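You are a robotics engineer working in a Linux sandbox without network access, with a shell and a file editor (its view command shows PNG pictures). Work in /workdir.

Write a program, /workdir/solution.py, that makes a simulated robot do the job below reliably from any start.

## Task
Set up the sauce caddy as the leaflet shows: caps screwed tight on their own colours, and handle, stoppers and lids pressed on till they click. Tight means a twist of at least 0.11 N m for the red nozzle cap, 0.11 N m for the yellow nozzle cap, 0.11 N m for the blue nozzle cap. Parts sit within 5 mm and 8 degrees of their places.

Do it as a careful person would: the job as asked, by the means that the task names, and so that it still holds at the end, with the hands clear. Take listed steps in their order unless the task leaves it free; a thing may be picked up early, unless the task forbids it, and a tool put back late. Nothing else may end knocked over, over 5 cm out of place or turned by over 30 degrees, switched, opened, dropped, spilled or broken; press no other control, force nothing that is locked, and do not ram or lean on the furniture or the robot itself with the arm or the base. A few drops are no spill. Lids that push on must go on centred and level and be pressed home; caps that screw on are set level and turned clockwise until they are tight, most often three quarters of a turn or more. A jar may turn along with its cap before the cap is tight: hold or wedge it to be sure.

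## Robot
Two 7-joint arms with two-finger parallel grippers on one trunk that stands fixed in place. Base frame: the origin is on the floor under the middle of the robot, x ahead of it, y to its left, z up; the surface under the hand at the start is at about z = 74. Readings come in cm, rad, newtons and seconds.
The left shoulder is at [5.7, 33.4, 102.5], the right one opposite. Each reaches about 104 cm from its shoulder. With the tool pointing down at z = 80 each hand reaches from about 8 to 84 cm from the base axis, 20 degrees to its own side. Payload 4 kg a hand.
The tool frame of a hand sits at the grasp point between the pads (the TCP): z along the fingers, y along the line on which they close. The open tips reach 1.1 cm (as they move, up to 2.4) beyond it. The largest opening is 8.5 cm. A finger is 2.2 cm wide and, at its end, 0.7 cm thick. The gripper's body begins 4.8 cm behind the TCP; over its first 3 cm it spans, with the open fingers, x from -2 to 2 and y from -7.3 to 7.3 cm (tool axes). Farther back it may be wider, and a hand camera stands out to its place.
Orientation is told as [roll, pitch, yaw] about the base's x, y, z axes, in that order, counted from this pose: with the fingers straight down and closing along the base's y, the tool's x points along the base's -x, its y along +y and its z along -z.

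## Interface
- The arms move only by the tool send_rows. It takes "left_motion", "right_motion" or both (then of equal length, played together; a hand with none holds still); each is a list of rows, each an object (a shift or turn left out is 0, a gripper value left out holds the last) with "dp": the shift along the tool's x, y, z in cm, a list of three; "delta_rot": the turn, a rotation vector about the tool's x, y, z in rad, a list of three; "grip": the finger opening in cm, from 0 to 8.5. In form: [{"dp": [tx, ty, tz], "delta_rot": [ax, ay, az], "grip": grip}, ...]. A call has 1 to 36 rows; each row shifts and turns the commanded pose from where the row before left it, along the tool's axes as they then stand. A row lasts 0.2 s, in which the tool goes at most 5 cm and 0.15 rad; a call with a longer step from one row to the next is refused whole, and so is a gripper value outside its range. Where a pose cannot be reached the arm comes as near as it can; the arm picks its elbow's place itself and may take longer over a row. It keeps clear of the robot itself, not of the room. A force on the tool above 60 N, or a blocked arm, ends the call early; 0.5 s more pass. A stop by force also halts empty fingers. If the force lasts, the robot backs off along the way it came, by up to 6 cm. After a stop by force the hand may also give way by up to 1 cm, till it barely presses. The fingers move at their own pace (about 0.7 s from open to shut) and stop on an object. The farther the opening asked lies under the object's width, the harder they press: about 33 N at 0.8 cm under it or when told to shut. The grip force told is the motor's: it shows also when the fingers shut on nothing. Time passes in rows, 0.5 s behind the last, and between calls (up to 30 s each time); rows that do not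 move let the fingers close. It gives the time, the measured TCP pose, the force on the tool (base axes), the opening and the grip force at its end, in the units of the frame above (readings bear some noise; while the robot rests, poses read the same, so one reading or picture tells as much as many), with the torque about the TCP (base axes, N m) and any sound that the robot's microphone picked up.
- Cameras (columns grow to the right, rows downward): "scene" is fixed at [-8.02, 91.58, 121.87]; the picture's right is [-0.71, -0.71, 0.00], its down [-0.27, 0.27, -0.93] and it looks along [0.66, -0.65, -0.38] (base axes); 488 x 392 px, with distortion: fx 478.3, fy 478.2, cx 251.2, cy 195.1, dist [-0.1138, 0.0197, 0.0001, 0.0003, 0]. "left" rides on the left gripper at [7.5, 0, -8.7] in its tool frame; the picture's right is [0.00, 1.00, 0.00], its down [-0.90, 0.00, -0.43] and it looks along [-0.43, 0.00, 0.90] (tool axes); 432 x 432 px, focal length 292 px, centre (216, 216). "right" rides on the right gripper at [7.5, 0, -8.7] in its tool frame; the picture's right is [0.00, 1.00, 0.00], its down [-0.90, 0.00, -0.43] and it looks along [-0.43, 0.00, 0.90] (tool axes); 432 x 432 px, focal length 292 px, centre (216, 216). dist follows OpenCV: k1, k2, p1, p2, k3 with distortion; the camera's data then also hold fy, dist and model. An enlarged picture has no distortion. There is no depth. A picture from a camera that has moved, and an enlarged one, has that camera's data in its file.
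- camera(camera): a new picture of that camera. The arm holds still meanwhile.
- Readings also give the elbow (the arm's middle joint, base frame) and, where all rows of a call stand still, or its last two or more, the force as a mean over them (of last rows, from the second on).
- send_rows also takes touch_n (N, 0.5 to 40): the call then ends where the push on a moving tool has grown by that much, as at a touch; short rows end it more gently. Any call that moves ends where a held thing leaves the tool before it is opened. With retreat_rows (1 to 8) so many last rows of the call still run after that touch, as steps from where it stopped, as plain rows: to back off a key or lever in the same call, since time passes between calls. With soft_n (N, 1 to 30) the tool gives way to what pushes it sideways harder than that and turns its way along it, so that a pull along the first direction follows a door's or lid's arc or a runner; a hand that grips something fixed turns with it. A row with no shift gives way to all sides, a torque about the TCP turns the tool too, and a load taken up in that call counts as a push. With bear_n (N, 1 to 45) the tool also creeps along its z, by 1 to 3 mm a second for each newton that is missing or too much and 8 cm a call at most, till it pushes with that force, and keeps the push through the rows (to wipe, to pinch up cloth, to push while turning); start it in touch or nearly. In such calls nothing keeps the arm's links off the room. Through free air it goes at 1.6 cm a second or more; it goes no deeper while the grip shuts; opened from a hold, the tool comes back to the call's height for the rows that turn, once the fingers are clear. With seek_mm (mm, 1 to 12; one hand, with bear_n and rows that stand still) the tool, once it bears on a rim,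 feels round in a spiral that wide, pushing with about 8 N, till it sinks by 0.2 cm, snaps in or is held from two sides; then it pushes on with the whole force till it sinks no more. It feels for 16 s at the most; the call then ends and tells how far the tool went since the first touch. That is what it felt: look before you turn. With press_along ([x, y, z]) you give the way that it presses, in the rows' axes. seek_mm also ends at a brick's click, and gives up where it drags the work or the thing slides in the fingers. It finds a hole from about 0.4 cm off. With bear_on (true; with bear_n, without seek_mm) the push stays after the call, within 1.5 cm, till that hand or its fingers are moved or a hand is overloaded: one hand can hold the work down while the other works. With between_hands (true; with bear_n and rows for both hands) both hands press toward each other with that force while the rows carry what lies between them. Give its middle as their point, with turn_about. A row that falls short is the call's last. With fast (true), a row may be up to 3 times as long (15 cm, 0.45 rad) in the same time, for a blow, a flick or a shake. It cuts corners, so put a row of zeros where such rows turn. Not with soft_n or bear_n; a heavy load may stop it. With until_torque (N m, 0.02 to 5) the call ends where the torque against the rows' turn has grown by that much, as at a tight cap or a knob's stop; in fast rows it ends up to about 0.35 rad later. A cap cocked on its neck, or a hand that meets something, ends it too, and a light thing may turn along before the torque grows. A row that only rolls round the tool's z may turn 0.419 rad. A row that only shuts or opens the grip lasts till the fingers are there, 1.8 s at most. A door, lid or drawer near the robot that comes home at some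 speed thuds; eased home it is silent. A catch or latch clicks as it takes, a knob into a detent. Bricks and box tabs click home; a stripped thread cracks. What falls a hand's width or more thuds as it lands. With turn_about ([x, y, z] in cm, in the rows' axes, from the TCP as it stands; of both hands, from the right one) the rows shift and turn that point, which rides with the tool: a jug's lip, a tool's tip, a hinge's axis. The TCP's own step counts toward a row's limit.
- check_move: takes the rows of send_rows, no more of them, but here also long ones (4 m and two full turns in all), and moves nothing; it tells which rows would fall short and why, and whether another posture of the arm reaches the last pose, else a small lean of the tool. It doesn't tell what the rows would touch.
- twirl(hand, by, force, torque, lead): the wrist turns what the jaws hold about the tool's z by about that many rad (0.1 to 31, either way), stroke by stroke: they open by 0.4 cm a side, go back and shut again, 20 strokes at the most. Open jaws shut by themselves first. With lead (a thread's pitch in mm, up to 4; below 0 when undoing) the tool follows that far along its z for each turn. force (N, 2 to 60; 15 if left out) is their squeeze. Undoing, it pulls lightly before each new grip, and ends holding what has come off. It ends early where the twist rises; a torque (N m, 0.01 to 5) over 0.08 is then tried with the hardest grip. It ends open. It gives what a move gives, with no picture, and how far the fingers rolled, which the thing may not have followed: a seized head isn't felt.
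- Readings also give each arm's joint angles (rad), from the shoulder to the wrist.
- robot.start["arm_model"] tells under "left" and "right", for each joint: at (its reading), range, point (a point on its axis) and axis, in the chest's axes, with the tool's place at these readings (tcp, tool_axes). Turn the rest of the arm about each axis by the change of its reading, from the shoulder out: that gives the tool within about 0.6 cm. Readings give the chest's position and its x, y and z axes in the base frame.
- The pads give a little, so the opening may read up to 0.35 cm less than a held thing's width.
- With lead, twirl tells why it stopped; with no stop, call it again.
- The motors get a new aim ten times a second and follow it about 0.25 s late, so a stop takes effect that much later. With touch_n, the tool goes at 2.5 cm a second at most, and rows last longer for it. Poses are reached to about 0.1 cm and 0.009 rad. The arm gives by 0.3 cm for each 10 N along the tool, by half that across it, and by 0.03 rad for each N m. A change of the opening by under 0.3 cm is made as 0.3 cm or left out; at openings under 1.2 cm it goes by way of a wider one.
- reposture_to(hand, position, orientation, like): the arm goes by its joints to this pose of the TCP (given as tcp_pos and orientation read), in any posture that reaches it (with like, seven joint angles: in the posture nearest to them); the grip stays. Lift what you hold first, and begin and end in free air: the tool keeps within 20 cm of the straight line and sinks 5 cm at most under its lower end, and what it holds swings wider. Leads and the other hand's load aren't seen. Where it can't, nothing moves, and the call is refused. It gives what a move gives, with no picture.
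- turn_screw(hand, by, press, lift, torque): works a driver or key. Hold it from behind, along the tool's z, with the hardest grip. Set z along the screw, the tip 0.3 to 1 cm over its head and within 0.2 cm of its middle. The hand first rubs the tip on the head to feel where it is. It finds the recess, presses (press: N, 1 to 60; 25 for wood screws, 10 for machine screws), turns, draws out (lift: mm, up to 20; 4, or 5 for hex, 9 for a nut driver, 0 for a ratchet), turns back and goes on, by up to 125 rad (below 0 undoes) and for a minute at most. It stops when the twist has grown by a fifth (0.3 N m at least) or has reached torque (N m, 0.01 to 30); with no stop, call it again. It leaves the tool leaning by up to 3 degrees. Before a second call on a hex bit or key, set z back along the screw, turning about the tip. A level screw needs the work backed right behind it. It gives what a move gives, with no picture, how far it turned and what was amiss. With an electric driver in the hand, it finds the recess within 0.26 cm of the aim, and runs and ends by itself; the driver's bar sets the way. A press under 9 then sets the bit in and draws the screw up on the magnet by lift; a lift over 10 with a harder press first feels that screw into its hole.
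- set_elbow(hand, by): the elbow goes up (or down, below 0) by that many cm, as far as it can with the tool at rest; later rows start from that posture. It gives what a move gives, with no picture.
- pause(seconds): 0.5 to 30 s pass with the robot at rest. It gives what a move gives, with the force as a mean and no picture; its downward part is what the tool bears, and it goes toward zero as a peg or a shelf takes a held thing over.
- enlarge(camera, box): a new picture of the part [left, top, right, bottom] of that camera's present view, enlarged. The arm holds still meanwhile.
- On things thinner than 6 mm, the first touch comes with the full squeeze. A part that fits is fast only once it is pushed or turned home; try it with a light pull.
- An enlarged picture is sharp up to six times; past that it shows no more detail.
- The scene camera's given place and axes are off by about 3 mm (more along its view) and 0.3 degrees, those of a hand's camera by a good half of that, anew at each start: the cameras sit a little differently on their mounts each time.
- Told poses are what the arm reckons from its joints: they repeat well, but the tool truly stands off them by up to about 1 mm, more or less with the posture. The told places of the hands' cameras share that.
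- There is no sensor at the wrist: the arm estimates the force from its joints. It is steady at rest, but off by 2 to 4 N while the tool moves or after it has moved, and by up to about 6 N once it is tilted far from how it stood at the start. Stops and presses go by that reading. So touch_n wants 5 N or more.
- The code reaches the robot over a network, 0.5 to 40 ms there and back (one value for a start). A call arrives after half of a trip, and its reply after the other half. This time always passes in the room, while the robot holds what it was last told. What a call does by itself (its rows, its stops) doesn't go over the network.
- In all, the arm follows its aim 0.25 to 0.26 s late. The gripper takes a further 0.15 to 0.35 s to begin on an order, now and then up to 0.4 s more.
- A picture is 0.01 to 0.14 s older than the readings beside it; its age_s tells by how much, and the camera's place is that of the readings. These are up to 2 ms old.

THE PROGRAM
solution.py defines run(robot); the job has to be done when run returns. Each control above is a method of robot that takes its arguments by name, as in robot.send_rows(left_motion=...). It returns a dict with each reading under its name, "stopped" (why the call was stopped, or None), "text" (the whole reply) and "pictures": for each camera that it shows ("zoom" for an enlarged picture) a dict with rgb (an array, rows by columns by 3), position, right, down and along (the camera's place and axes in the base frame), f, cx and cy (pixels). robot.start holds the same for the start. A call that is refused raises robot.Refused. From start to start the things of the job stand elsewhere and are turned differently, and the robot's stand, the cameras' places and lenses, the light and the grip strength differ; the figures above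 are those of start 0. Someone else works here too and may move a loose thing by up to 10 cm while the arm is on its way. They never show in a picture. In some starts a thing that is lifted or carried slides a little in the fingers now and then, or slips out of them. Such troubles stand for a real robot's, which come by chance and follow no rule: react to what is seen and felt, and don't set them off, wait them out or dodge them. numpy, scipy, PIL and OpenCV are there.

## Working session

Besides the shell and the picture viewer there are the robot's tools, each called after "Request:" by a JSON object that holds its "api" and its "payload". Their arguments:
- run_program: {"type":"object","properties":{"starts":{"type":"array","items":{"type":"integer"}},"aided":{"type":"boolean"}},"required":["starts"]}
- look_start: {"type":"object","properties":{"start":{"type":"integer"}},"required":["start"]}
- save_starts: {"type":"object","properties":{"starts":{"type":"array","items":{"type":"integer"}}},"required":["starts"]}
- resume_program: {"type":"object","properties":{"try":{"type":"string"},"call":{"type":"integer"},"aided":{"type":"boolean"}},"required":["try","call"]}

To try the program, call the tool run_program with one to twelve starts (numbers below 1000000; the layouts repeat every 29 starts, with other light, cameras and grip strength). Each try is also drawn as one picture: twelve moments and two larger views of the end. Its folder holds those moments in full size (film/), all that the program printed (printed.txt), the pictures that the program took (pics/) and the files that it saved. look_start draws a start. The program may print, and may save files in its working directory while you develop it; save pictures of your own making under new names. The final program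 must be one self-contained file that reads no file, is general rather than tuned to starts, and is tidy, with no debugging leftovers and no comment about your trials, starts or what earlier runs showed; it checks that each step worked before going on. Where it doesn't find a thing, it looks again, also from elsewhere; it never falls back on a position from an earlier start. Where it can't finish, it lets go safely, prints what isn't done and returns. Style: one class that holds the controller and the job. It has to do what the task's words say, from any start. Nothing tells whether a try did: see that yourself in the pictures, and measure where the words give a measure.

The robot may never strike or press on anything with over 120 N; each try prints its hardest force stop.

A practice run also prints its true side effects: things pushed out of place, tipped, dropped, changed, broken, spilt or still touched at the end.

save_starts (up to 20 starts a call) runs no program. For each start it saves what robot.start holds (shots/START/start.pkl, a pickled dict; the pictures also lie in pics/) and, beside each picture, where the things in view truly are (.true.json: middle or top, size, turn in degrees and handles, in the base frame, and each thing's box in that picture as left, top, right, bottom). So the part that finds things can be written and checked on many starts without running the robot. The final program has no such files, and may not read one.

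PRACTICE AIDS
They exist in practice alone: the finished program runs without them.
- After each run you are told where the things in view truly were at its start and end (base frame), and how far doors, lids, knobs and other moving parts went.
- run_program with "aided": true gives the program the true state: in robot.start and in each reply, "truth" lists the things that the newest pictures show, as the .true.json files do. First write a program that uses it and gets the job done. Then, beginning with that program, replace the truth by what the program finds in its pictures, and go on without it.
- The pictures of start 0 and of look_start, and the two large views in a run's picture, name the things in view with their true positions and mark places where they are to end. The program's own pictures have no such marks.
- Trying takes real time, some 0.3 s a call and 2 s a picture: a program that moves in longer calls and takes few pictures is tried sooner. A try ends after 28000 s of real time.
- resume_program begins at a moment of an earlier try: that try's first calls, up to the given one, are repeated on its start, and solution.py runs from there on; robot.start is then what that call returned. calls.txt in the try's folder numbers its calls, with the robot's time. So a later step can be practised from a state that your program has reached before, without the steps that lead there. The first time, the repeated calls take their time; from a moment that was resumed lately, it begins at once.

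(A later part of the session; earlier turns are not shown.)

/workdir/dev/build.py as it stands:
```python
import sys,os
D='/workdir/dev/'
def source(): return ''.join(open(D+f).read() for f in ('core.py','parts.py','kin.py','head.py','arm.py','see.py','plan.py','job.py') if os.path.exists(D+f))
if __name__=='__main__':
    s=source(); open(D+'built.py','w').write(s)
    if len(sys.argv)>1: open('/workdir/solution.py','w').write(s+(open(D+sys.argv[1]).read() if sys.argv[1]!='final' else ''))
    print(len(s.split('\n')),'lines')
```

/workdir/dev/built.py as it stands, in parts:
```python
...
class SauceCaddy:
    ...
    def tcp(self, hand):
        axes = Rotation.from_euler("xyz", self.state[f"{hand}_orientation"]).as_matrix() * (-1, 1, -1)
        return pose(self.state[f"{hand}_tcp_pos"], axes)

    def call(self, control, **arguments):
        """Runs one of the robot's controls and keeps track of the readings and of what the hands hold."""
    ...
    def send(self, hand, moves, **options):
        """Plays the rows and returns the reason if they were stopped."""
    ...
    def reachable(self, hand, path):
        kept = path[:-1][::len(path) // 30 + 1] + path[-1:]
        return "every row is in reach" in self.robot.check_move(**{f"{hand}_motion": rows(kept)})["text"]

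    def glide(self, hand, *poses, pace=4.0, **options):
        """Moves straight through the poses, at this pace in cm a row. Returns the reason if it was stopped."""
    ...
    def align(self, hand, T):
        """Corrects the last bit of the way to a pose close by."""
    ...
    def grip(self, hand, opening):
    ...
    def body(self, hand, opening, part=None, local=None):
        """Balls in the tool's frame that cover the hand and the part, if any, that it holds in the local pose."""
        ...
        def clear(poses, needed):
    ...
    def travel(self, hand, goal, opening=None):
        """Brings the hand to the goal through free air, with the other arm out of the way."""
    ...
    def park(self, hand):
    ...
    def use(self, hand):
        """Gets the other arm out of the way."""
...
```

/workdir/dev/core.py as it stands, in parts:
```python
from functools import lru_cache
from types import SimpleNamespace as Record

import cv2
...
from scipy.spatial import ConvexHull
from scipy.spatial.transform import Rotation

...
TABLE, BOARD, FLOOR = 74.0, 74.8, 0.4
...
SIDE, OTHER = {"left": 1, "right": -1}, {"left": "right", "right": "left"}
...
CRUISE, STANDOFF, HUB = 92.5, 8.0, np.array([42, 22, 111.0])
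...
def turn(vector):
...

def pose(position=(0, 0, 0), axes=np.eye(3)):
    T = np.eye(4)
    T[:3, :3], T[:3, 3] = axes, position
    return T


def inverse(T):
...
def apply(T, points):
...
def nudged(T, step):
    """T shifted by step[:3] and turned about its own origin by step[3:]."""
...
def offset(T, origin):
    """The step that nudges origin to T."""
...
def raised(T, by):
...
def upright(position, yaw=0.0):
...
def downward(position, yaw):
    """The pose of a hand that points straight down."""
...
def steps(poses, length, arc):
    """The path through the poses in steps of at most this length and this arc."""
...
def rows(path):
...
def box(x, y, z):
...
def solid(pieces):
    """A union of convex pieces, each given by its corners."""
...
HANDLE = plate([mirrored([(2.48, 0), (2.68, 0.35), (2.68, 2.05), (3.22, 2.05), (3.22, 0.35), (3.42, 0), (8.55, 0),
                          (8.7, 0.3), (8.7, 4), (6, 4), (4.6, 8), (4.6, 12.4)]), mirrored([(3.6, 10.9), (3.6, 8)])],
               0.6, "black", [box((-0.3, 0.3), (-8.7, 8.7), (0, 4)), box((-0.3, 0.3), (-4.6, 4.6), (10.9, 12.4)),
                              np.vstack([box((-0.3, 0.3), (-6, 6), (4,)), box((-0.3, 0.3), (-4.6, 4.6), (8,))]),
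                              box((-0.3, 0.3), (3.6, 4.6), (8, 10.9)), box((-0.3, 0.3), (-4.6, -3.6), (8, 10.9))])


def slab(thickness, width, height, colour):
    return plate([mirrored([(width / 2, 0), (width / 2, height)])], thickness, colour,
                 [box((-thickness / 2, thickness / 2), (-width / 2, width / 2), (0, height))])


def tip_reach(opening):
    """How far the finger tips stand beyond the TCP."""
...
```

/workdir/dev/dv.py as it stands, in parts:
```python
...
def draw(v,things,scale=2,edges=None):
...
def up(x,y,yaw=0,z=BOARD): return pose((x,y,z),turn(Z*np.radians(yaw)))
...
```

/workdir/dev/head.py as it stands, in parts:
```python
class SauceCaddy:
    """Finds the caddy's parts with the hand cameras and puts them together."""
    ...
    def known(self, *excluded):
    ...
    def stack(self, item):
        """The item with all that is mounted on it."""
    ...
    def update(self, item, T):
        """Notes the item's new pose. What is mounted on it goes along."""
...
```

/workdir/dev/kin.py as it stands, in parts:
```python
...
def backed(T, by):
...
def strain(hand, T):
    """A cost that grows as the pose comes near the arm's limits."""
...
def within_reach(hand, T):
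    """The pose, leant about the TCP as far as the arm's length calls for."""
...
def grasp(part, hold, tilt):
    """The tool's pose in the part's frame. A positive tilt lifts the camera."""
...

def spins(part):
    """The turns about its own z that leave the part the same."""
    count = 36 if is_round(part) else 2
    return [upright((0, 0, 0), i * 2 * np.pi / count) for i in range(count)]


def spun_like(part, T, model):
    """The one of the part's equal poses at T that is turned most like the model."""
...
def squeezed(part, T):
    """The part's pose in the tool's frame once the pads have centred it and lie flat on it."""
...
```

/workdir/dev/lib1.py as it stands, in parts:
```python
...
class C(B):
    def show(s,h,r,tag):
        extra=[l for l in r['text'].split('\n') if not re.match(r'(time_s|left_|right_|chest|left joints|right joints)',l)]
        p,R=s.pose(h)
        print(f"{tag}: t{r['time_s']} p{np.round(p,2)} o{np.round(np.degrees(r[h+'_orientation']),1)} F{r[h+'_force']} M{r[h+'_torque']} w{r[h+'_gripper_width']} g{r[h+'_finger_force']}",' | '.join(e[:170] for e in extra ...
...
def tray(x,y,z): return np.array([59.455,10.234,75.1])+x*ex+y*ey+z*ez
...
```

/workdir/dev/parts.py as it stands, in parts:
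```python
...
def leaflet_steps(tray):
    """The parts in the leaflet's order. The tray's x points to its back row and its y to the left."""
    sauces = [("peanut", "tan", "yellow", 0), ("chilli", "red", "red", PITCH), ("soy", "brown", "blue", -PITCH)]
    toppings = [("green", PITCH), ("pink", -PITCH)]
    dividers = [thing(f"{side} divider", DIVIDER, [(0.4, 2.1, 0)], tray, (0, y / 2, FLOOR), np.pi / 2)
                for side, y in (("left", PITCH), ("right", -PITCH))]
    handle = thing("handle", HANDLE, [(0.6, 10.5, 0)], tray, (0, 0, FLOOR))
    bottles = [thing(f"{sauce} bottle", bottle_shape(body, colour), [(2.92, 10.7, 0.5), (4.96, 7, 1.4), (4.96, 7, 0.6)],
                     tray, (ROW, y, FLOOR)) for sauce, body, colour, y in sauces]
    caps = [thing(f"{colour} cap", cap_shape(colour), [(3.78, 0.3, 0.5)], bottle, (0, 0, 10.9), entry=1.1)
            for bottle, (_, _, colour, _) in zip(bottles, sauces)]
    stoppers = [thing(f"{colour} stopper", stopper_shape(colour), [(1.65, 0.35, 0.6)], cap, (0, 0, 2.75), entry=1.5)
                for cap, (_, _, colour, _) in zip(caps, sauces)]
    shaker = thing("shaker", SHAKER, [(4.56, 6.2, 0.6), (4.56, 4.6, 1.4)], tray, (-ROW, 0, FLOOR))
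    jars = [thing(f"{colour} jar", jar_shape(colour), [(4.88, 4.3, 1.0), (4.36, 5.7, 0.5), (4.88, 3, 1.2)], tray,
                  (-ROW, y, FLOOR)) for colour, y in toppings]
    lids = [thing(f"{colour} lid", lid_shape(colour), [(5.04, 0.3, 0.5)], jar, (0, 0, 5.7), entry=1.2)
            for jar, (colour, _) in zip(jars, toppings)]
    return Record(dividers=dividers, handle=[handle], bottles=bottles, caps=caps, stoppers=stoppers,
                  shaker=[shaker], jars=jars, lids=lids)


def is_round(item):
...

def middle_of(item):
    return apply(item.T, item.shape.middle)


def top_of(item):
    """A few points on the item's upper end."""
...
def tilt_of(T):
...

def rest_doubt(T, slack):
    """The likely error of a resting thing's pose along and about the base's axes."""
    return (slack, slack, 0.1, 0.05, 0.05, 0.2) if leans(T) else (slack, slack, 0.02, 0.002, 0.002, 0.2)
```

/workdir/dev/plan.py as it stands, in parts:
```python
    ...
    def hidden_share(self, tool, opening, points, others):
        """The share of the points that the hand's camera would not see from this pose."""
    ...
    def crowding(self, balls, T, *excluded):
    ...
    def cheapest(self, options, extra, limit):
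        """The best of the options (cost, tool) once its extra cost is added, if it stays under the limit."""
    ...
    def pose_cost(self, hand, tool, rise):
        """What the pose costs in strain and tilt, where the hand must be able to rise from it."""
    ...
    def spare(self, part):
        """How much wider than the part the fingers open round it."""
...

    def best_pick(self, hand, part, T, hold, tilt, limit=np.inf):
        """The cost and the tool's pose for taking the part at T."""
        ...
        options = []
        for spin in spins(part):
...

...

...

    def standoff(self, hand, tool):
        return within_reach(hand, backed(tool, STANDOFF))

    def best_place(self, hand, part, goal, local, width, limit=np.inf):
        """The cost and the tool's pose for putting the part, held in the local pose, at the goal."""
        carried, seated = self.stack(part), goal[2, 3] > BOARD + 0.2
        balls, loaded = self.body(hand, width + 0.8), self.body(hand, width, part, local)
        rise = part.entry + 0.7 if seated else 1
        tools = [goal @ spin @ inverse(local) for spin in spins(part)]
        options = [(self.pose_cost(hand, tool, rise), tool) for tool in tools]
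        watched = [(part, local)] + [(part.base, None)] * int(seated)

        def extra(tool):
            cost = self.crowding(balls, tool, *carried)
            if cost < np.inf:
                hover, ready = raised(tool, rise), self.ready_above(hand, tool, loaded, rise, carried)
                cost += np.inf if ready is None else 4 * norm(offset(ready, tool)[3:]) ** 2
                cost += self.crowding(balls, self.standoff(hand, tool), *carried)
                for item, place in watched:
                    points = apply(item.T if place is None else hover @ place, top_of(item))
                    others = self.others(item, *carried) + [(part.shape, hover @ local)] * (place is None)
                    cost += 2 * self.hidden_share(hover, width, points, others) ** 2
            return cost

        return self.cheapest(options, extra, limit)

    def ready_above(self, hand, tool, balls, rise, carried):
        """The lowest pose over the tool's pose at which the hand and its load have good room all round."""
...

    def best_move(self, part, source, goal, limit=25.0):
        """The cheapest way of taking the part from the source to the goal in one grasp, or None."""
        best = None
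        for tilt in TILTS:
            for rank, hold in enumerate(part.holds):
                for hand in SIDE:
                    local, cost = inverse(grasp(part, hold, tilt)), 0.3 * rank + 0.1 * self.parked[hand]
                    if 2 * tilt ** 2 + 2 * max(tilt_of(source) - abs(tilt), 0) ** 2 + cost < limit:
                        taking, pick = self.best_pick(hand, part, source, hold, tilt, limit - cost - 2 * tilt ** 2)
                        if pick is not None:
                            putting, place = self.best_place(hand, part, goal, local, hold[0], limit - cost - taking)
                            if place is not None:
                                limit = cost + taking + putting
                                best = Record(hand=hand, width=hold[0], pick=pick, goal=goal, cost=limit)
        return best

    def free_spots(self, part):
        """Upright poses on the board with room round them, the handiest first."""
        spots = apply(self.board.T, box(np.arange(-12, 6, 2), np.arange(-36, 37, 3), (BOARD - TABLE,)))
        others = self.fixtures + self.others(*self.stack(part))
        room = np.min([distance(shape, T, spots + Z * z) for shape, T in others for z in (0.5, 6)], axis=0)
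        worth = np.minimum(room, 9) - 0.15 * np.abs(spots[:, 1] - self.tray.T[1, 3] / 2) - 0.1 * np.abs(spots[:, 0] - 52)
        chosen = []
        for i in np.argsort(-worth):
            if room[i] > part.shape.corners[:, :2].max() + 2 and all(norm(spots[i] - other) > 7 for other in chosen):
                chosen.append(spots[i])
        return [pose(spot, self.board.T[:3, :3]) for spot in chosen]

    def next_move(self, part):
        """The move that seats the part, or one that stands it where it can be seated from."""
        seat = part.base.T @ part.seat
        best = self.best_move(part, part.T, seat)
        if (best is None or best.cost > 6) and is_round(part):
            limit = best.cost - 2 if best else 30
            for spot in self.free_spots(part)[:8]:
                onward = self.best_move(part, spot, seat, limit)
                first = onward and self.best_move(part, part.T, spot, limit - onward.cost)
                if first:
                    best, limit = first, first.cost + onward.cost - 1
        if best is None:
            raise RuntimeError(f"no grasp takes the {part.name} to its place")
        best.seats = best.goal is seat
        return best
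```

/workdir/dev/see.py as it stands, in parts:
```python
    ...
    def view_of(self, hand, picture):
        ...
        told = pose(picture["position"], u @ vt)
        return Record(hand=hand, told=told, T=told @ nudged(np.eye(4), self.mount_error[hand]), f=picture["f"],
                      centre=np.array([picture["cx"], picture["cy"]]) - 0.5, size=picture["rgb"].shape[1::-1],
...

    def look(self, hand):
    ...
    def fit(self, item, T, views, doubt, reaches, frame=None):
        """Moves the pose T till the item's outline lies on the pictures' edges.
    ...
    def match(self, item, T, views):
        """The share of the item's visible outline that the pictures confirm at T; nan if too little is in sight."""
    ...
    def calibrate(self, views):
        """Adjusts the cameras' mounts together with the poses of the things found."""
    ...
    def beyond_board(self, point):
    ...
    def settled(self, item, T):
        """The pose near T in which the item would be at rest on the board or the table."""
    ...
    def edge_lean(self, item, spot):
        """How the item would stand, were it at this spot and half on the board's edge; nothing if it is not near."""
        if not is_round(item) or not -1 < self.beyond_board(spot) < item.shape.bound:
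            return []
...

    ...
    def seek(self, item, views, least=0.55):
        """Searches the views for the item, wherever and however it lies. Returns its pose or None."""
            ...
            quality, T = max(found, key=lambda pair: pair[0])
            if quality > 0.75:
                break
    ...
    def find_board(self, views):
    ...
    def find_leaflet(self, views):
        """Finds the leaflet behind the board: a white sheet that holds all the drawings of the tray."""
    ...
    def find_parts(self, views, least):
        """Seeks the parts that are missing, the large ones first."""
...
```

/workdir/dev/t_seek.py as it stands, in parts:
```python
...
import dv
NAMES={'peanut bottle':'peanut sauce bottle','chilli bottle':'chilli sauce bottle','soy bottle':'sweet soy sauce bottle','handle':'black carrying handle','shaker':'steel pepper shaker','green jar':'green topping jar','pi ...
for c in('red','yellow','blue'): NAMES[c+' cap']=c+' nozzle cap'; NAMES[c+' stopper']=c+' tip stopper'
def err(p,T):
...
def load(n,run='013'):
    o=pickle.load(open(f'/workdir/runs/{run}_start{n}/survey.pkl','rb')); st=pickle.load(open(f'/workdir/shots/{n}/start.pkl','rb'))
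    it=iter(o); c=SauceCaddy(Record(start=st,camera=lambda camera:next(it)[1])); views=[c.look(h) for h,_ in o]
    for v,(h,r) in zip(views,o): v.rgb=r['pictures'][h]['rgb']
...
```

```bash
cd /workdir/dev; python3 - <<'E'
s=open('/workdir/dev/see.py').read()
s=s.replace("if quality > 0.75:","if quality > 0.6 + 0.45 / shape.bound:")
s=s.replace("if not is_round(item) or not -1 < self.beyond_board(spot) < item.shape.bound:","if not is_round(item) or item.shape.bound < 2 or not -1 < self.beyond_board(spot) < item.shape.bound:")
s+='''
    def view_over(self, hand, spot, bearing, height=105):
        """A view from above the spot, looking about that way."""
        self.use(hand)
        poses = [within_reach(hand, downward((*spot[:2], height), bearing + change))
                 for change in (0, 0.3, -0.3, 0.6, -0.6, 0.9, -0.9)]
        self.travel(hand, min(poses, key=lambda T: max(strain(hand, T), 1)), None if self.held[hand] else 8.5)
        return self.look(hand)

    def overview(self, views, scatter):
        """Adds views of the whole board from many sides, starting where the tray is likely to be seen."""
        for hand, side in SIDE.items():
            for x, y, bearing in STATIONS + scatter * self.random.uniform(-1, 1, STATIONS.shape) * (5, 6, 0.5):
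                middle = next(T for T in (self.board.T, self.tray.T, upright((55, 0, TABLE))) if T is not None)
                heading = np.arctan2(middle[1, 0], middle[0, 0])
                views.append(self.view_over(hand, apply(middle, (x, side * y, 0)), heading + side * bearing))
                if self.tray.T is None:
                    self.tray.T = self.seek(self.tray, views, 0.4)

    def survey(self):
        """Finds everything, looking again from elsewhere while something is missing."""
        views = [self.look(hand) for hand in SIDE]
        for scatter in (0, 1, 1.5):
            self.overview(views, scatter)
            self.tray.T = self.seek(self.tray, views, 0.4)
            if self.tray.T is None:
                continue
            self.calibrate(views)
            self.find_board(views)
            self.find_leaflet(views)
            for least in (0.55, 0.48):
                self.find_parts(views, least)
                self.calibrate(views)
            self.find_board(views)
            if all(part.T is not None for part in self.parts):
                break
        if self.tray.T is None:
            raise RuntimeError("the tray is nowhere to be seen")
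        self.fixtures = [(STAND, self.leaflet.T), (NEIGHBOURS, self.board.T)]
        self.fixtures += [(CLIPS[part.shape is HANDLE], part.T) for part in self.known(self.leaflet, self.tray)
                          if not is_round(part) and tilt_of(part.T) < 0.1]

    def refit(self, item, view):
        """Corrects the pose of a thing at rest from a close view. Tells whether it is still there."""
        T = self.fit(item, item.T, [view], rest_doubt(item.T, 0.4), (0.6, 0.4, 0.25, 0.2))
        if self.match(item, T, [view]) < 0.35:
            return False
        self.update(item, T)
        return True

    def refit_load(self, hand, view):
        """Corrects the pose of the part in the hand, which may have slid. Tells whether it is there."""
        load = self.held[hand]
        fits = [self.fit(load.part, load.part.T, [view], doubt, reaches, self.tcp(hand)) for doubt, reaches in (
            ((0.2, 0.04, 0.06, 0.005, 0.03, 0.005), (0.5, 0.3, 0.2, 0.15)),
            ((0.8, 0.1, 0.8, 0.03, 0.25, 0.03), (1.2, 1, 0.8, 0.6, 0.4, 0.3, 0.2)))]
        matches = np.nan_to_num([self.match(load.part, T, [view]) for T in fits], nan=0.5) + (0.1, 0)
        load.local = inverse(self.tcp(hand)) @ fits[matches.argmax()]
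        self.update(load.part, self.tcp(hand) @ load.local)
        return matches.max() > 0.35

    def relocate(self, item, hand):
        """Looks for a thing that is not where it was, first round that place and then all over the board."""
        views = []
        if item.T is not None:
            last = middle_of(item)
            for bearing in SIDE[hand] * np.array([0.3, 1.6, 2.9]):
                views.append(self.view_over(hand, last - turn(Z * bearing) @ X * 4, bearing, 105 if self.held[hand] else 101))
        for scatter in (0, 1, 1):
            T = self.seek(item, views, 0.5) if views else None
            if T is not None:
                if item.T is not None:
                    self.update(item, T)
                item.T, item.mounted = T, False
                return
            self.overview(views, scatter)
        raise RuntimeError(f"the {item.name} is nowhere to be seen")
'''
open('/workdir/dev/see.py','w').write(s)

s=open('/workdir/dev/core.py').read()
s=s.replace('''TILTS = ''','''STATIONS = np.array([(6, 10, 0.25), (-6, 38, 0.25), (-2, 42, 1.6), (-5, 20, 1.6), (-7, 12, 3.2), (8, 36, 2.9)])
TILTS = ''')
s=s.replace('''def slab(''','''CLIPS = [solid([box((-0.8, 0.8), (-y, y), (0, z))]) for y, z in ((4.6, 1.2), (7.1, 1.8))]
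STAND = solid([np.vstack([box((-1, 0.5), (-21.5, 21.5), (-0.5, 30.5)), box((12,), (-21.5, 21.5), (5,))])])
NEIGHBOURS = solid([box((-20, 40), (-90, -60), (0, 14))])


def slab(''').replace('''(8, 10.9))])


CLIPS''','''(8, 10.9))])
CLIPS''')
open('/workdir/dev/core.py','w').write(s)

s=open('/workdir/dev/plan.py').read()
a=s.index("    def best_pick"); b=s.index("    def standoff")
s=s[:a]+'''    def best_pick(self, hand, part, T, tools, opening, limit=np.inf):
        """The cost and the pose of the best of the tool's poses at which to take or press the part at T."""
        carried, options = self.stack(part), []
        balls, points = self.body(hand, opening), apply(T, part.skin[::len(part.skin) // 40 + 1])
        for tool in tools:
            lean = offset(within_reach(hand, raised(tool, 2.5)), tool) * (0, 0, 0, 1, 1, 1)
            lean *= not is_round(part) and opening > 0
            if norm(lean) < 0.25 and tool[2, 2] < 0.05:
                options.append((self.pose_cost(hand, nudged(tool, lean), 1) + 60 * lean @ lean, nudged(tool, lean)))

        def extra(tool):
            cost = self.crowding(balls, tool, *carried)
            if cost < np.inf:
                ready = self.standoff(hand, tool)
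                cost += self.crowding(balls, ready, *carried)
                cost += 2 * self.hidden_share(ready, opening, points, self.others(*carried)) ** 2
            return cost

        return self.cheapest(options, extra, limit)

'''+s[b:]
a=s.index("    def best_move"); b=s.index("    def free_spots")
s=s[:a]+'''    def best_move(self, part, source, goal, limit=25.0):
        """The cheapest way of taking the part from the source to the goal in one grasp, or None."""
        best = None
        for tilt, (rank, hold), hand in product(TILTS, enumerate(part.holds), SIDE):
            tool, lever = grasp(part, hold, tilt), max(hold[1] - part.shape.middle[2] - 1, 0) * np.sin(tilt_of(source))
            cost = 0.3 * rank + 0.1 * self.parked[hand] + lever ** 2
            if 2 * tilt ** 2 + 2 * max(tilt_of(source) - abs(tilt), 0) ** 2 + cost > limit:
                continue
            taking, pick = self.best_pick(hand, part, source, [source @ spin @ tool for spin in spins(is_round(part))],
                                          hold[0] + self.spare(part), limit - cost - 2 * tilt ** 2)
            if pick is not None:
                putting, place = self.best_place(hand, part, goal, inverse(tool), hold[0], limit - cost - taking)
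                if place is not None:
                    limit = cost + taking + putting
                    best = Record(hand=hand, width=hold[0], tool=pick, goal=goal, cost=limit)
        return best

    def best_press(self, part):
        """The hand and the pose in which its shut tips touch the middle of the part's top."""
        best, top = Record(cost=np.inf), part.T @ pose(Z * part.shape.corners[:, 2].max())
        for tilt, hand in product(TILTS[:7], SIDE):
            tool = pose(axes=turn(Y * tilt) * (-1, 1, -1)) @ pose((1.1 * np.sign(tilt), 0, -tip_reach(0)))
            cost, tool = self.best_pick(hand, part, part.T, [top @ spin @ tool for spin in spins()], 0, best.cost)
            if cost + 0.5 * self.parked[hand] + abs(tilt) < best.cost:
                best = Record(hand=hand, tool=tool, cost=cost + 0.5 * self.parked[hand] + abs(tilt))
        if best.cost == np.inf:
            raise RuntimeError(f"no hand reaches the top of the {part.name}")
        return best

    def best_stroke(self, cap):
        """The hand, the first pose and the angle of the best clockwise stroke on a cap in the caddy."""
        best, hold = Record(cost=np.inf), cap.holds[0]
        for tilt, hand in product(TILTS[:7], SIDE):
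            if 2 * tilt ** 2 < best.cost:
                balls, tools = self.body(hand, hold[0] + 0.8), [cap.T @ spin @ grasp(cap, hold, tilt) for spin in spins()]
                costs = [self.pose_cost(hand, tool, 1) for tool in tools]
                costs = [cost if cost > best.cost else cost + self.crowding(balls, tool, cap, cap.base)
                         for cost, tool in zip(costs, tools)]
                for first, count in product(range(len(tools)), (3, 5, 7, 10)):
                    cost = max(costs[first - i] for i in range(count + 1)) + 6 / count + 0.5 * self.parked[hand]
                    if cost < best.cost:
                        best = Record(hand=hand, tool=tools[first], arc=count * 2 * np.pi / len(tools), cost=cost)
        if best.cost == np.inf:
            raise RuntimeError(f"there is no room to turn the {cap.name}")
        return best

'''+s[b:]
s=s.replace("for spin in spins(part)]","for spin in spins(is_round(part))]")
a=s.index("    def best_place"); b=s.index("    def ready_above")
s=s[:a]+'''    def best_place(self, hand, part, goal, local, width, limit=np.inf):
        """The cost and the tool's pose for putting the part, held in the local pose, at the goal."""
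        carried, rise = self.stack(part), rise_from(part, goal)
        balls, loaded = self.body(hand, width + 0.8), self.body(hand, width, part, local)
        tools = [goal @ spin @ inverse(local) for spin in spins(is_round(part))]

        def extra(tool):
            cost = self.crowding(balls, tool, *carried)
            if cost < np.inf:
                hover, ready = raised(tool, rise), self.ready_above(hand, tool, loaded, rise, carried)
                cost += np.inf if ready is None else 4 * norm(offset(ready, tool)[3:]) ** 2
                cost += self.crowding(balls, self.standoff(hand, tool), *carried)
                cost += 2 * self.hidden_share(hover, width, apply(hover @ local, top_of(part)), self.others(*carried)) ** 2
                if is_seat(goal):
                    others = self.others(part.base, *carried) + [(part.shape, hover @ local)]
                    cost += 2 * self.hidden_share(hover, width, apply(part.base.T, top_of(part.base)), others) ** 2
            return cost

        return self.cheapest([(self.pose_cost(hand, tool, rise), tool) for tool in tools], extra, limit)

'''+s[b:]
s=s.replace('''        best.seats = best.goal is seat
''','')
open('/workdir/dev/plan.py','w').write(s)

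s=open('/workdir/dev/kin.py').read()
s=s.replace('''def spins(part):
    """The turns about its own z that leave the part the same."""
    count = 36 if is_round(part) else 2
''','''def spins(round_=True):
    """The turns about its own z that leave a round or a flat part the same."""
    count = 36 if round_ else 2
''')
open('/workdir/dev/kin.py','w').write(s)
s=open('/workdir/dev/parts.py').read()
s=s.replace('''def rest_doubt(''','''def is_seat(T):
    """Whether a part at T stands in the caddy rather than on the board or the table."""
    return T[2, 3] > BOARD + FLOOR / 2 and tilt_of(T) < 0.1


def rise_from(part, T):
    """How far straight up the part must go from T to be free."""
    return part.entry + 0.7 if is_seat(T) else 1.0 if is_round(part) else 2.5


def rest_doubt(''')
open('/workdir/dev/parts.py','w').write(s)
s=open('/workdir/dev/core.py').read()
s=s.replace("from functools import lru_cache\n","from functools import lru_cache\nfrom itertools import product\n")
open('/workdir/dev/core.py','w').write(s)
E
cat > job.py <<'E'

    # ------------------------------------------------------------ handling

    def reach_for(self, part, move, opening, short=0.0):
        """Brings the hand to the part, checking on the way. Returns the pose, or None if the part was elsewhere."""
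        hand, planned = move.hand, part.T
        self.use(hand)
        self.travel(hand, self.standoff(hand, move.tool), opening)
        if not self.refit(part, self.look(hand)):
            self.relocate(part, hand)
            return None
        tool = spun_like(part, part.T, planned) @ inverse(planned) @ move.tool
        if self.glide(hand, backed(tool, STANDOFF - 2), backed(tool, short), pace=1, touch_n=10):
            raise RuntimeError(f"the fingers met something at the {part.name}")
        self.align(hand, backed(tool, short))
        return tool

    def close_on(self, hand, part, width):
        self.grip(hand, 0)
        if not width - 0.45 < self.opening(hand) < width + 0.5:
            self.grip(hand, width + self.spare(part))
            raise RuntimeError(f"the fingers missed the {part.name}")
        return Record(part=part, width=width, source=part.T, local=squeezed(part, inverse(self.tcp(hand)) @ part.T))

    def pick(self, part, move):
        """Lifts the part. Tells whether it was still where the move was planned for."""
        tool = self.reach_for(part, move, move.width + self.spare(part))
        if tool is not None:
            self.held[move.hand] = self.close_on(move.hand, part, move.width)
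            part.mounted = False
            if self.glide(move.hand, raised(tool, max(rise_from(part, part.T), 2.5)), pace=1):
                raise RuntimeError(f"the {part.name} is stuck")
        return tool is not None

    def place(self, hand, goal=None):
        """Puts the part in the hand at the goal or, with none, on its seat, and lets go of it."""
        load = self.held[hand]
        part, seating = load.part, goal is None
        for _ in range(3):
            goal = part.base.T @ part.seat if seating else goal
            rise, (_, tool) = rise_from(part, goal), self.best_place(hand, part, goal, load.local, load.width)
            if tool is None:
                raise RuntimeError(f"the {part.name} cannot be put down as it is held")
            balls = self.body(hand, load.width, part, load.local)
            self.travel(hand, self.ready_above(hand, tool, balls, rise, self.stack(part)))
            view, before = self.look(hand), load.local
            self.refit_load(hand, view)
            if seating and not self.refit(part.base, view):
                self.relocate(self.tray, hand)
            elif norm(offset(load.local, before)[3:]) < 0.1:
                break
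        else:
            raise RuntimeError(f"the {part.name} and its place do not keep still")
        self.lower(hand, tool, None if seating else goal)
        self.release(hand, seating)

    def lower(self, hand, planned, spot):
        """Lowers the part in the hand, by sight and by touch, on to the spot or, with none, its seat."""
        load = self.held[hand]
        part = load.part

        def aim():
            goal = part.base.T @ part.seat if spot is None else spot
            return spun_like(part, goal, planned @ load.local) @ inverse(load.local), rise_from(part, goal)

        tool, rise = aim()
        path = [raised(tool, self.tcp(hand)[2, 3] - tool[2, 3]), raised(tool, rise)]
        for attempt in range(4):
            self.glide(hand, *path, pace=1, touch_n=8)
            if spot is None:
                view = self.look(hand)
                self.refit_load(hand, view)
                self.refit(part.base, view)
            tool, rise = aim()
            self.align(hand, raised(tool, rise))
            self.glide(hand, raised(tool, -0.8), pace=0.5, touch_n=7)
            if self.tcp(hand)[2, 3] > tool[2, 3] + 0.45 and attempt:
                self.bear(hand, 10, seek_mm=4)
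                self.bear(hand, 2)
            if self.tcp(hand)[2, 3] < tool[2, 3] + 0.45:
                return
            path = [raised(self.tcp(hand), tool[2, 3] + rise - self.tcp(hand)[2, 3])]
        raise RuntimeError(f"the {part.name} does not go into its place")

    def bear(self, hand, force, **options):
        self.send(hand, [{}] * 5, bear_n=force, press_along=(-self.tcp(hand)[2, :3]).tolist(), **options)

    def release(self, hand, seated):
        """Opens the hand, draws it back and checks that the part stays as it was put."""
        load, self.held[hand] = self.held[hand], None
        part, T = load.part, load.part.T
        if seated:
            seat = spun_like(part, part.base.T @ part.seat, T)
            self.update(part, pose((*T[:2, 3], seat[2, 3]), seat[:3, :3]))
        else:
            self.update(part, self.settled(part, T))
        self.grip(hand, load.width + 0.8)
        self.glide(hand, self.standoff(hand, self.tcp(hand)), pace=1.5)
        part.mounted = seated
        if not self.refit(part, self.look(hand)) or seated and norm(part.T[:2, 3] - seat[:2, 3]) > 0.6:
            self.relocate(part, hand)
            raise RuntimeError(f"the {part.name} did not stay in its place")

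    def bring(self, part):
        """Seats the part, by way of a free spot if it has to be stood up or handed on."""
        for _ in range(5):
            if part.T is None:
                self.relocate(part, "left")
            move, snaps = self.next_move(part), self.snaps
            if self.pick(part, move):
                self.place(move.hand, None if is_seat(move.goal) else move.goal)
                if part.mounted:
                    part.clicked = self.snaps > snaps
                    return
        raise RuntimeError(f"the {part.name} could not be brought to its place")

    def press(self, part):
        """Presses the part with shut fingers, harder and harder, till it clicks."""
        move = self.best_press(part)
        hand, snaps = move.hand, self.snaps
        tool = self.reach_for(part, move, 0, short=0.6)
        if tool is None:
            raise RuntimeError(f"the {part.name} has left its place")
        self.glide(hand, backed(tool, 0.1), raised(tool, -0.8), pace=0.5, touch_n=6)
        for force in (18, 30, 45):
            if self.snaps == snaps:
                self.bear(hand, force)
        if self.snaps == snaps:
            self.glide(hand, raised(self.tcp(hand), -0.6), pace=0.2)
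        self.bear(hand, 2)
        self.glide(hand, raised(self.tcp(hand), 4), pace=1.5)
        part.clicked = self.snaps > snaps
        if not part.clicked:
            raise RuntimeError(f"the {part.name} did not click")

    def start_thread(self, cap):
        """Turns the cap, in short strokes, far enough for the bottle to hang by it."""
        move = self.best_stroke(cap)
        hand, opening = move.hand, cap.holds[0][0] + 0.8
        tool = self.reach_for(cap, move, opening)
        if tool is None:
            raise RuntimeError(f"the {cap.name} has left its place")
        for _ in range(int(np.ceil(3.6 / move.arc))):
            self.close_on(hand, cap, cap.holds[0][0])
            axis, start = pose(cap.T[:3, 3]), self.tcp(hand)
            turned = [axis @ upright((0, 0, 0), -arc) @ inverse(axis) @ start for arc in np.linspace(0, move.arc, 10)]
            stroke = steps([start, *(raised(T, -0.7) for T in turned), turned[-1]], 0.4, 0.14)
            back = steps(turned[::-3], 2, 0.14)
            if self.send(hand, rows(stroke) + [{}, {"grip": opening}] + rows(back) + [{}]):
                raise RuntimeError(f"the hand met something while turning the {cap.name}")
            sunk = LEAD * move.arc / (2 * np.pi)
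            tool, cap.T = raised(tool, -sunk), raised(cap.T, -sunk)
            self.align(hand, tool)
        self.glide(hand, self.standoff(hand, tool), pace=2)

    def hand_over(self, giver, taker, width):
        load = self.held[giver]
        self.held[taker] = self.close_on(taker, load.part, width)
        self.held[taker].source, self.held[giver] = load.source, None
        self.grip(giver, load.width + 2)

    def tighten(self, hand, cap):
        """Has the other hand take the bottle by its body while this one turns the cap tight."""
        helper, load, bottle = OTHER[hand], self.held[hand], cap.base
        meeting = [upright(MEETING) @ spin @ inverse(load.local) for spin in spins()]
        self.travel(hand, min(meeting, key=lambda T: strain(hand, T) + 0.1 * norm(offset(T, self.tcp(hand))[3:])))
        if not self.refit_load(hand, self.look(hand)):
            raise RuntimeError(f"the {bottle.name} does not hang by its cap")
        beside = spun_like(bottle, bottle.T, upright((0, 0, 0), SIDE[helper] * 1.75)) @ grasp(bottle, SIDE_HOLD, np.pi / 2)
        self.travel(helper, backed(beside, 10), 8.5)
        if self.glide(helper, beside, pace=1, touch_n=10):
            raise RuntimeError(f"the {helper} hand met something at the {bottle.name}")
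        self.align(helper, beside)
        self.hand_over(hand, helper, SIDE_HOLD[0])
        holding, level = self.tcp(hand), grasp(cap, cap.holds[0], 0)
        self.glide(hand, spun_like(cap, cap.T, holding @ inverse(level)) @ level, pace=1)
        for _ in range(3):
            self.call("twirl", hand=hand, by=9, force=15, torque=0.25, lead=10 * LEAD)
            cap.done = self.twist_test(hand) > TIGHT
            if cap.done:
                break
        cap.T = bottle.T @ pose(Z * CAP_HOME)
        self.glide(hand, raised(self.tcp(hand), 5), pace=2)
        holding = raised(holding, -0.3)
        self.travel(hand, raised(holding, 5), load.width + 2)
        self.glide(hand, holding, pace=1, touch_n=10)
        self.hand_over(helper, hand, load.width)
        self.glide(helper, backed(self.tcp(helper), 10), pace=2)
        self.park(helper)

    def twist_test(self, hand):
        """The twist that the other hand bears when this one turns the cap a little further."""
        holder = f"{OTHER[hand]}_torque"
        self.grip(hand, 3.5)
        rest, twist = self.call("pause", seconds=1)[holder][2], 0
        for _ in range(6):
            self.send(hand, [{"delta_rot": [0, 0, 0.04]}, {}])
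            twist = rest - self.call("pause", seconds=0.5)[holder][2]
            if twist > TIGHT:
                break
        self.grip(hand, 5.8)
        return twist

    def screw(self, cap):
        bottle = cap.base
        self.start_thread(cap)
        bottle.holds = [(width, low + cap.T[2, 3] - bottle.T[2, 3], bite) for width, low, bite in cap.holds]
        move = self.best_move(bottle, bottle.T, self.tray.T @ bottle.seat)
        if move is None or not self.pick(bottle, move):
            raise RuntimeError(f"the {bottle.name} cannot be lifted by its cap")
        self.tighten(move.hand, cap)
        self.place(move.hand)
        if not cap.done:
            raise RuntimeError(f"the {cap.name} does not get tight")

    # ------------------------------------------------------------ the job

    def install(self, part):
        if part.base is not self.tray and not part.base.mounted:
            self.bring(part.base)
        if not part.mounted:
            self.bring(part)
        if any(part is cap for cap in self.kit.caps):
            if not part.done:
                self.screw(part)
        elif any(part is other for other in self.kit.handle + self.kit.stoppers + self.kit.lids) and not part.clicked:
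            self.press(part)
        part.done = True

    def recover(self):
        """Puts down what the hands hold and draws them clear."""
        for hand, load in self.held.items():
            if load:
                self.place(hand, None if is_seat(load.source) else load.source)
            elif not self.parked[hand]:
                self.glide(hand, raised(self.tcp(hand), 5), pace=1.5)

    def persist(self, part):
        for attempt in range(5):
            self.whim = 0.5 * attempt
            try:
                if attempt:
                    self.recover()
                return self.install(part)
            except (RuntimeError, self.robot.Refused) as trouble:
                print(f"Setback with the {part.name}: {trouble}.")

    def run(self):
        self.survey()
        for part in self.parts:
            if part.base is self.tray or part.base.done:
                self.persist(part)
        for hand in SIDE:
            self.park(hand)
        undone = [part.name for part in self.parts if not part.done]
        print(f"Not done: {', '.join(undone)}." if undone else "The caddy is set up.")


def run(robot):
    SauceCaddy(robot).run()
E
python3 - <<'E'
s=open('/workdir/dev/core.py').read()
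s=s.replace('''TILTS = ''','''MEETING, SIDE_HOLD = (48, 0, 94), (4.96, 2.4, 1.2)
LEAD, CAP_HOME, TIGHT = 0.33, 10.62, 0.2
TILTS = ''')
open('/workdir/dev/core.py','w').write(s)
s=open('/workdir/dev/parts.py').read()
s=s.replace("bottle, (0, 0, 10.9), entry=1.1)","bottle, (0, 0, 11.1), entry=0.9)")
open('/workdir/dev/parts.py','w').write(s)
E
cat > tail.py <<'E'


import sys
sys.path.insert(0, '/workdir/dev')
import trace_tools
run = trace_tools.traced(globals())
E
cat > trace_tools.py <<'E'
"""dev only: wraps the solution with logging"""
import time,pickle,functools,traceback,os,json,numpy as np
NAMES={'peanut bottle':'peanut sauce bottle','chilli bottle':'chilli sauce bottle','soy bottle':'sweet soy sauce bottle','handle':'black carrying handle','shaker':'steel pepper shaker','green jar':'green topping jar','pink jar':'pink topping jar','green lid':'green jar lid'}
for c in('red','yellow','blue'): NAMES[c+' cap']=c+' nozzle cap'; NAMES[c+' stopper']=c+' tip stopper'
def traced(G):
    def run(robot):
        C=G['SauceCaddy']; log=open('log.txt','w'); t0=time.time(); S=dict(depth=0,truth={},calls=0,pics=0,c=None)
        opt=json.load(open('/workdir/dev/opt.json')) if os.path.exists('/workdir/dev/opt.json') else {}
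        def out(*a): print('  '*S['depth']+' '.join(str(x) for x in a),file=log,flush=True)
        def P(T): return '[%.2f %.2f %.2f|t%.0f y%.0f]'%(*T[:3,3],np.degrees(min(G['tilt_of'](T),np.pi-G['tilt_of'](T))),np.degrees(np.arctan2(-T[0,1],T[1,1])))
        def err(p):
            if p.T is None: return 'NONE'
            ts=[t for t in S['truth'] if t['name']==NAMES.get(p.name) or ('divider' in p.name and 'divider' in t['name'])]
            if not ts: return ''
            m=G['middle_of'](p); t=min(ts,key=lambda t:np.linalg.norm(m-t['centre'])); d=m-t['centre']
            return 'err %.2f,%.2f,%.2f t%.0f/%s'%(*d,np.degrees(G['tilt_of'](p.T)),t['tilt'])
        def F(x):
            if isinstance(x,np.ndarray) and x.shape==(4,4): return P(x)
            if hasattr(x,'name'): return x.name
            if hasattr(x,'image'): return 'view'
            if hasattr(x,'__dict__'): return '{'+' '.join(f'{k}={F(v)}' for k,v in vars(x).items())+'}'
            if isinstance(x,(float,np.floating)): return '%.2f'%x
            if isinstance(x,np.ndarray): return str(x.round(2).tolist())
            if isinstance(x,(list,tuple)): return '('+','.join(F(v) for v in x[:3])+')' if len(x)<4 else f'<{len(x)}>'
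            return str(x)[:90]
        class R:
            start=robot.start; Refused=robot.Refused
            def __getattr__(s,n):
                def f(**k):
                    S['calls']+=1
                    r=getattr(robot,n)(**k)
                    if 'truth' in r and n=='camera': S['truth']=r['truth']
                    if n in('camera','enlarge'): out(f"#{S['calls']} {n}"); return r
                    if n=='check_move':
                        if 'every row is in' not in r['text']: out(f"#{S['calls']} CHECK",r['text'][:300].replace('\n',' '))
                        return r
                    h=k.get('hand') or ('left' if 'left_motion' in k else 'right' if 'right_motion' in k else None)
                    extra=[l for l in r['text'].split('\n') if not l.startswith(('time_s','left_','right_','chest','left joints','right joints','ran all'))]
                    o={a:b for a,b in k.items() if not a.endswith('motion') and a not in('hand','like','press_along','position','orientation')}
                    if h:
                        T=G['pose'](r[h+'_tcp_pos'],G['Rotation'].from_euler('xyz',r[h+'_orientation']).as_matrix()*(-1,1,-1))
                        out(f"#{S['calls']} {n[:5]} {h[0]} n{len(k.get(h+'_motion',[]))} {o or ''} t{r['time_s']:.0f} {P(T)} w{r[h+'_gripper_width']} F{r[h+'_force']} q3,5,6,7={[round(r[h+'_joint angles'][i],1) for i in(2,4,5,6)]}",' '.join(extra)[:260])
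                    else: out(f"#{S['calls']} {n} M",r['left_torque'],r['right_torque'],' '.join(extra)[:100])
                    return r
                return f
        def wrap(n,quiet=False):
            f=getattr(C,n)
            @functools.wraps(f)
            def g(self,*a,**k):
                t=time.time()
                if not quiet: out(f'> {n}',*[F(x) for x in a],f'@{t-t0:.0f}s')
                S['depth']+=1
                try: r=f(self,*a,**k)
                except Exception as e:
                    S['depth']-=1; out(f'! {n}',repr(e)[:300]); raise
                S['depth']-=1
                if n in('refit','refit_load'):
                    p=a[0] if n=='refit' else self.held[a[0]].part
                    out(f'= {n} {p.name} {r} m{self.match(p,p.T,[a[1]]):.2f} {P(p.T)} {err(p)}', P(self.held[a[0]].local) if n=='refit_load' else '')
                    if opt.get('draw'):
                        import dv; v=a[1]; v.rgb=(v.image*self.white).clip(0,255).astype(np.uint8); dv.Image.fromarray(dv.draw(v,[(p.shape,p.T)],1.5)).save(f"fit{S['calls']:04d}_{n}.jpg")
                elif n=='seek': out(f'= seek {a[0].name} q{a[0].quality:.2f}',F(r),f'{time.time()-t:.1f}s')
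                elif quiet or r is not None: out(f'= {n}',F(r),f'{time.time()-t:.1f}s')
                return r
            setattr(C,n,g)
        for n in 'survey relocate pick place lower release bring press start_thread tighten twist_test screw recover persist park reposture hand_over inspect'.split():
            if hasattr(C,n): wrap(n)
        for n in 'refit refit_load next_move best_press best_stroke seek'.split(): wrap(n,True)
        ov=C.overview
        def overview(self,views,scatter):
            ov(self,views,scatter)
            if not S.get('saved'):
                S['saved']=1; pickle.dump([(v.hand,v.told,(v.image*100).round().astype(np.uint8)) for v in views],open('views.pkl','wb'))
        C.overview=overview
        c=C(R())
        def save(tag):
            st={k:getattr(c,k) for k in('mount_error','parked','snaps')}; st['things']={t.name:{k:getattr(t,k) for k in('T','mounted','clicked','done','holds')} for t in(c.board,c.leaflet,c.tray,*c.parts)}
            st['fixtures']=c.fixtures; st['call']=S['calls']; pickle.dump(st,open(f'state_{tag}.pkl','wb'))
        ps=C.persist
        def persist(self,part):
            if part.done: return
            if opt.get('until')==part.name: raise SystemExit
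            save(part.name.replace(' ','_')); out(f"STATE {part.name} after call {S['calls']}"); return ps(self,part)
        C.persist=persist
        if opt.get('resume'):
            st=pickle.load(open(opt['resume'],'rb')); C.survey=lambda self:None
            for k in('mount_error','parked','snaps','fixtures'): setattr(c,k,st[k])
            for t in(c.board,c.leaflet,c.tray,*c.parts): vars(t).update({k:v for k,v in st['things'][t.name].items() if k!='holds'})
            S['calls']=st['call']
        try: c.run()
        except SystemExit: pass
        except Exception: out(traceback.format_exc()); print(traceback.format_exc()[-600:])
        out('END',time.time()-t0,c.state['time_s']); print('real %.0f s, robot %.0f s, calls %d'%(time.time()-t0,c.state['time_s'],S['calls']))
    return run
E
echo '{"draw":1}' > opt.json; cd /workdir; python3 dev/build.py tail.py
cat > dev/t_plan.py <<'E'
"""offline planning test on saved surveys"""
import sys; sys.path.insert(0,'/workdir/dev')
from t_seek import *
def P(T): return '[%.1f %.1f %.1f|t%.0f y%.0f]'%(*T[:3,3],np.degrees(min(tilt_of(T),np.pi-tilt_of(T))),np.degrees(np.arctan2(-T[0,1],T[1,1])))
for n in map(int,sys.argv[1:]):
    c,views=load(n); c.overview=lambda v,s:v.extend(views) if not s else None; c.look=lambda h:views[0]; c.survey()
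    for p in c.parts:
        if p.T is None: print('missing',p.name); p.T=p.base.T@p.seat; p.mounted=True; continue
        for k in range(3):
            t=time.time()
            try: m=c.next_move(p)
            except RuntimeError as e: print('FAIL',e,round(time.time()-t,1)); p.T=p.base.T@p.seat; break
            _,tool=c.best_place(m.hand,p,m.goal,squeezed(p,inverse(m.tool)@p.T),m.width)
            print(n,p.name,m.hand,'w',m.width,'cost %.2f'%m.cost,P(m.tool),'->',tool is not None and P(tool),'seat' if is_seat(m.goal) else 'STAGE','%.1fs'%(time.time()-t)); p.T=m.goal
            if is_seat(m.goal): break
        p.mounted=True; t=time.time()
        if 'cap' in p.name:
            m=c.best_stroke(p); b=p.base; b.holds=[(3.78,11.2,.5)]; m2=c.best_move(b,b.T,b.T); print('   stroke',m.hand,P(m.tool),round(m.arc,2),'%.2f'%m.cost,'lift',m2 and (m2.hand,P(m2.tool),round(m2.cost,2)),'%.1fs'%(time.time()-t)); p.T=raised(p.T,-.48)
        if any(w in p.name for w in('handle','stopper','lid')):
            m=c.best_press(p); print('   press',m.hand,P(m.tool),'%.2f'%m.cost,'%.1fs'%(time.time()-t))
E
export OMP_NUM_THREADS=1 OPENBLAS_NUM_THREADS=1; (python3 dev/t_plan.py 1 > /tmp/o1 2>&1 &  python3 dev/t_plan.py 14 > /tmp/o2 2>&1; wait); cat /tmp/o1 /tmp/o2
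```

```text
1495 lines
1 left divider left w 0.4 cost 0.73 [68.8 0.1 79.5|t10 y104] -> [52.9 18.3 79.9|t10 y-166] seat 0.2s
1 right divider right w 0.4 cost 0.77 [72.6 -15.3 79.5|t10 y-76] -> [54.3 12.5 79.9|t10 y-166] seat 0.1s
1 handle left w 0.6 cost 0.68 [65.3 -8.6 87.9|t10 y105] -> [53.9 15.9 88.3|t10 y104] seat 0.2s
   press left [54.0 15.5 90.0|t0 y-156] 0.00 0.3s
1 peanut bottle left w 2.92 cost 0.25 [53.9 42.9 87.9|t0 y-171] -> [57.0 16.2 88.3|t0 y34] seat 1.1s
1 chilli bottle left w 2.92 cost 0.38 [43.7 46.8 88.0|t10 y-52] -> [55.8 22.1 88.4|t10 y-146] seat 2.0s
1 soy bottle left w 2.92 cost 0.35 [63.6 23.1 87.9|t0 y47] -> [58.4 10.5 88.3|t0 y134] seat 1.5s
1 yellow cap left w 3.78 cost 0.53 [56.5 35.0 77.5|t10 y-126] -> [57.3 16.3 89.0|t10 y-166] seat 0.8s
   stroke left [57.0 16.2 88.9|t0 y-146] 0.52 2.30 lift ('left', '[57.3 16.3 88.8|t10 y-166]', np.float64(0.59)) 2.2s
1 red cap left w 3.78 cost 0.69 [46.2 56.8 77.5|t10 y-77] -> [55.5 21.7 89.0|t10 y74] seat 1.3s
   stroke left [55.5 22.0 88.9|t0 y94] 0.87 1.64 lift ('left', '[55.5 22.0 88.7|t0 y-116]', np.float64(0.24)) 1.8s
1 blue cap right w 3.78 cost 1.20 [31.0 30.9 77.4|t16 y147] -> [58.8 10.0 89.1|t20 y124] seat 1.1s
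   stroke left [58.4 10.5 88.9|t0 y164] 0.87 1.64 lift ('left', '[58.4 10.5 88.7|t0 y134]', np.float64(0.15)) 2.0s
1 yellow stopper left w 1.65 cost 3.11 [57.1 58.8 76.9|t30 y-109] -> [55.5 14.8 91.1|t60 y44] seat 1.0s
   press left [57.0 16.2 93.0|t0 y104] 0.61 1.1s
1 red stopper left w 1.65 cost 3.46 [64.7 16.2 77.7|t10 y-113] -> [55.5 21.1 91.5|t10 y84] seat 1.5s
   press left [55.5 22.0 93.0|t0 y104] 0.61 0.9s
FAIL no grasp takes the blue stopper to its place 11.8
   press left [58.4 10.5 93.0|t0 y34] 0.61 1.3s
FAIL no grasp takes the shaker to its place 15.9
1 green jar right w 4.36 cost 1.59 [37.7 18.8 82.9|t10 y124] -> [49.4 20.6 83.3|t10 y-26] seat 3.5s
1 pink jar left w 4.36 cost 1.17 [42.1 -3.6 82.9|t10 y-119] -> [52.3 8.8 83.3|t10 y54] seat 3.4s
1 green lid right w 5.04 cost 2.22 [46.8 -18.7 77.4|t10 y-142] -> [49.4 20.6 83.5|t10 y-26] seat 1.4s
   press left [49.6 20.5 84.9|t0 y-176] 0.95 1.1s
1 pink lid left w 5.04 cost 1.81 [44.1 5.3 77.4|t10 y34] -> [52.3 8.8 83.5|t10 y54] seat 1.5s
   press left [52.5 9.0 84.9|t0 y44] 0.82 1.3s
14 left divider right w 0.4 cost 3.89 [81.5 -16.4 79.5|t13 y100] -> [67.5 3.2 79.9|t9 y-171] seat 0.1s
14 right divider right w 0.4 cost 4.87 [84.0 -32.0 79.5|t14 y-83] -> [68.4 -2.6 79.9|t7 y-171] seat 0.1s
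14 handle right w 0.6 cost 1.93 [77.3 -24.2 88.0|t20 y100] -> [68.5 -0.4 88.4|t20 y-81] seat 0.1s
   press left [69.0 0.4 90.2|t10 y179] 0.23 0.3s
14 peanut bottle left w 2.92 cost 0.58 [66.9 40.3 88.0|t10 y72] -> [71.0 0.9 88.4|t10 y179] seat 0.8s
14 chilli bottle left w 2.92 cost 0.52 [54.9 23.3 88.0|t10 y54] -> [70.2 6.5 88.4|t10 y-141] seat 1.6s
14 soy bottle left w 2.92 cost 0.87 [70.4 15.4 88.1|t20 y96] -> [71.7 -4.6 88.5|t20 y149] seat 1.1s
14 yellow cap left w 3.78 cost 1.19 [59.4 16.5 77.5|t10 y97] -> [71.1 0.9 89.0|t10 y179] seat 0.8s
   stroke left [71.1 0.8 89.0|t10 y-161] 0.52 2.58 lift ('left', '[71.1 0.8 88.8|t10 y-171]', np.float64(1.08)) 1.2s
14 red cap left w 3.78 cost 0.84 [51.2 9.9 77.6|t20 y-120] -> [70.6 7.3 89.1|t20 y-101] seat 1.1s
   stroke left [70.5 6.7 88.9|t0 y89] 0.87 2.09 lift ('left', '[70.3 6.5 88.8|t10 y-131]', np.float64(0.59)) 1.3s
14 blue cap left w 3.78 cost 1.90 [77.2 35.8 77.6|t16 y37] -> [71.4 -5.3 89.1|t32 y19] seat 0.6s
   stroke left [71.7 -4.8 89.1|t20 y159] 0.87 2.15 lift ('right', '[72.0 -4.8 88.8|t10 y149]', np.float64(0.95)) 1.1s
14 yellow stopper left w 1.65 cost 0.79 [48.7 39.3 77.8|t20 y-164] -> [70.1 0.7 91.6|t20 y9] seat 0.6s
   press left [72.0 0.6 93.1|t10 y159] 1.20 0.5s
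14 red stopper left w 1.65 cost 1.76 [63.7 -11.3 77.7|t10 y71] -> [69.7 7.1 91.5|t10 y149] seat 0.9s
   press left [71.0 6.3 93.1|t10 y149] 0.84 0.6s
14 blue stopper left w 1.65 cost 1.18 [61.4 35.6 77.8|t20 y-70] -> [71.0 -5.2 91.6|t20 y9] seat 0.3s
   press right [72.9 -4.8 93.1|t10 y-161] 0.94 0.5s
14 shaker left w 4.56 cost 0.56 [54.1 -14.8 83.3|t10 y-114] -> [65.1 -0.1 83.7|t10 y9] seat 2.0s
14 green jar right w 4.36 cost 1.12 [65.7 -17.3 82.9|t10 y-122] -> [64.2 5.9 83.3|t10 y-31] seat 2.1s
14 pink jar right w 4.36 cost 2.05 [67.9 -38.3 82.9|t10 y80] -> [66.0 -6.1 83.3|t10 y-131] seat 2.2s
14 green lid right w 5.04 cost 1.81 [59.0 -33.8 77.4|t10 y-144] -> [64.2 5.9 83.5|t10 y-31] seat 0.8s
   press left [64.4 5.8 84.9|t0 y179] 0.95 1.0s
14 pink lid left w 5.04 cost 2.35 [56.3 -21.8 77.5|t20 y-107] -> [65.9 -6.3 83.6|t20 y49] seat 1.2s
   press right [66.2 -5.9 84.9|t0 y-161] 0.90 1.0s
```

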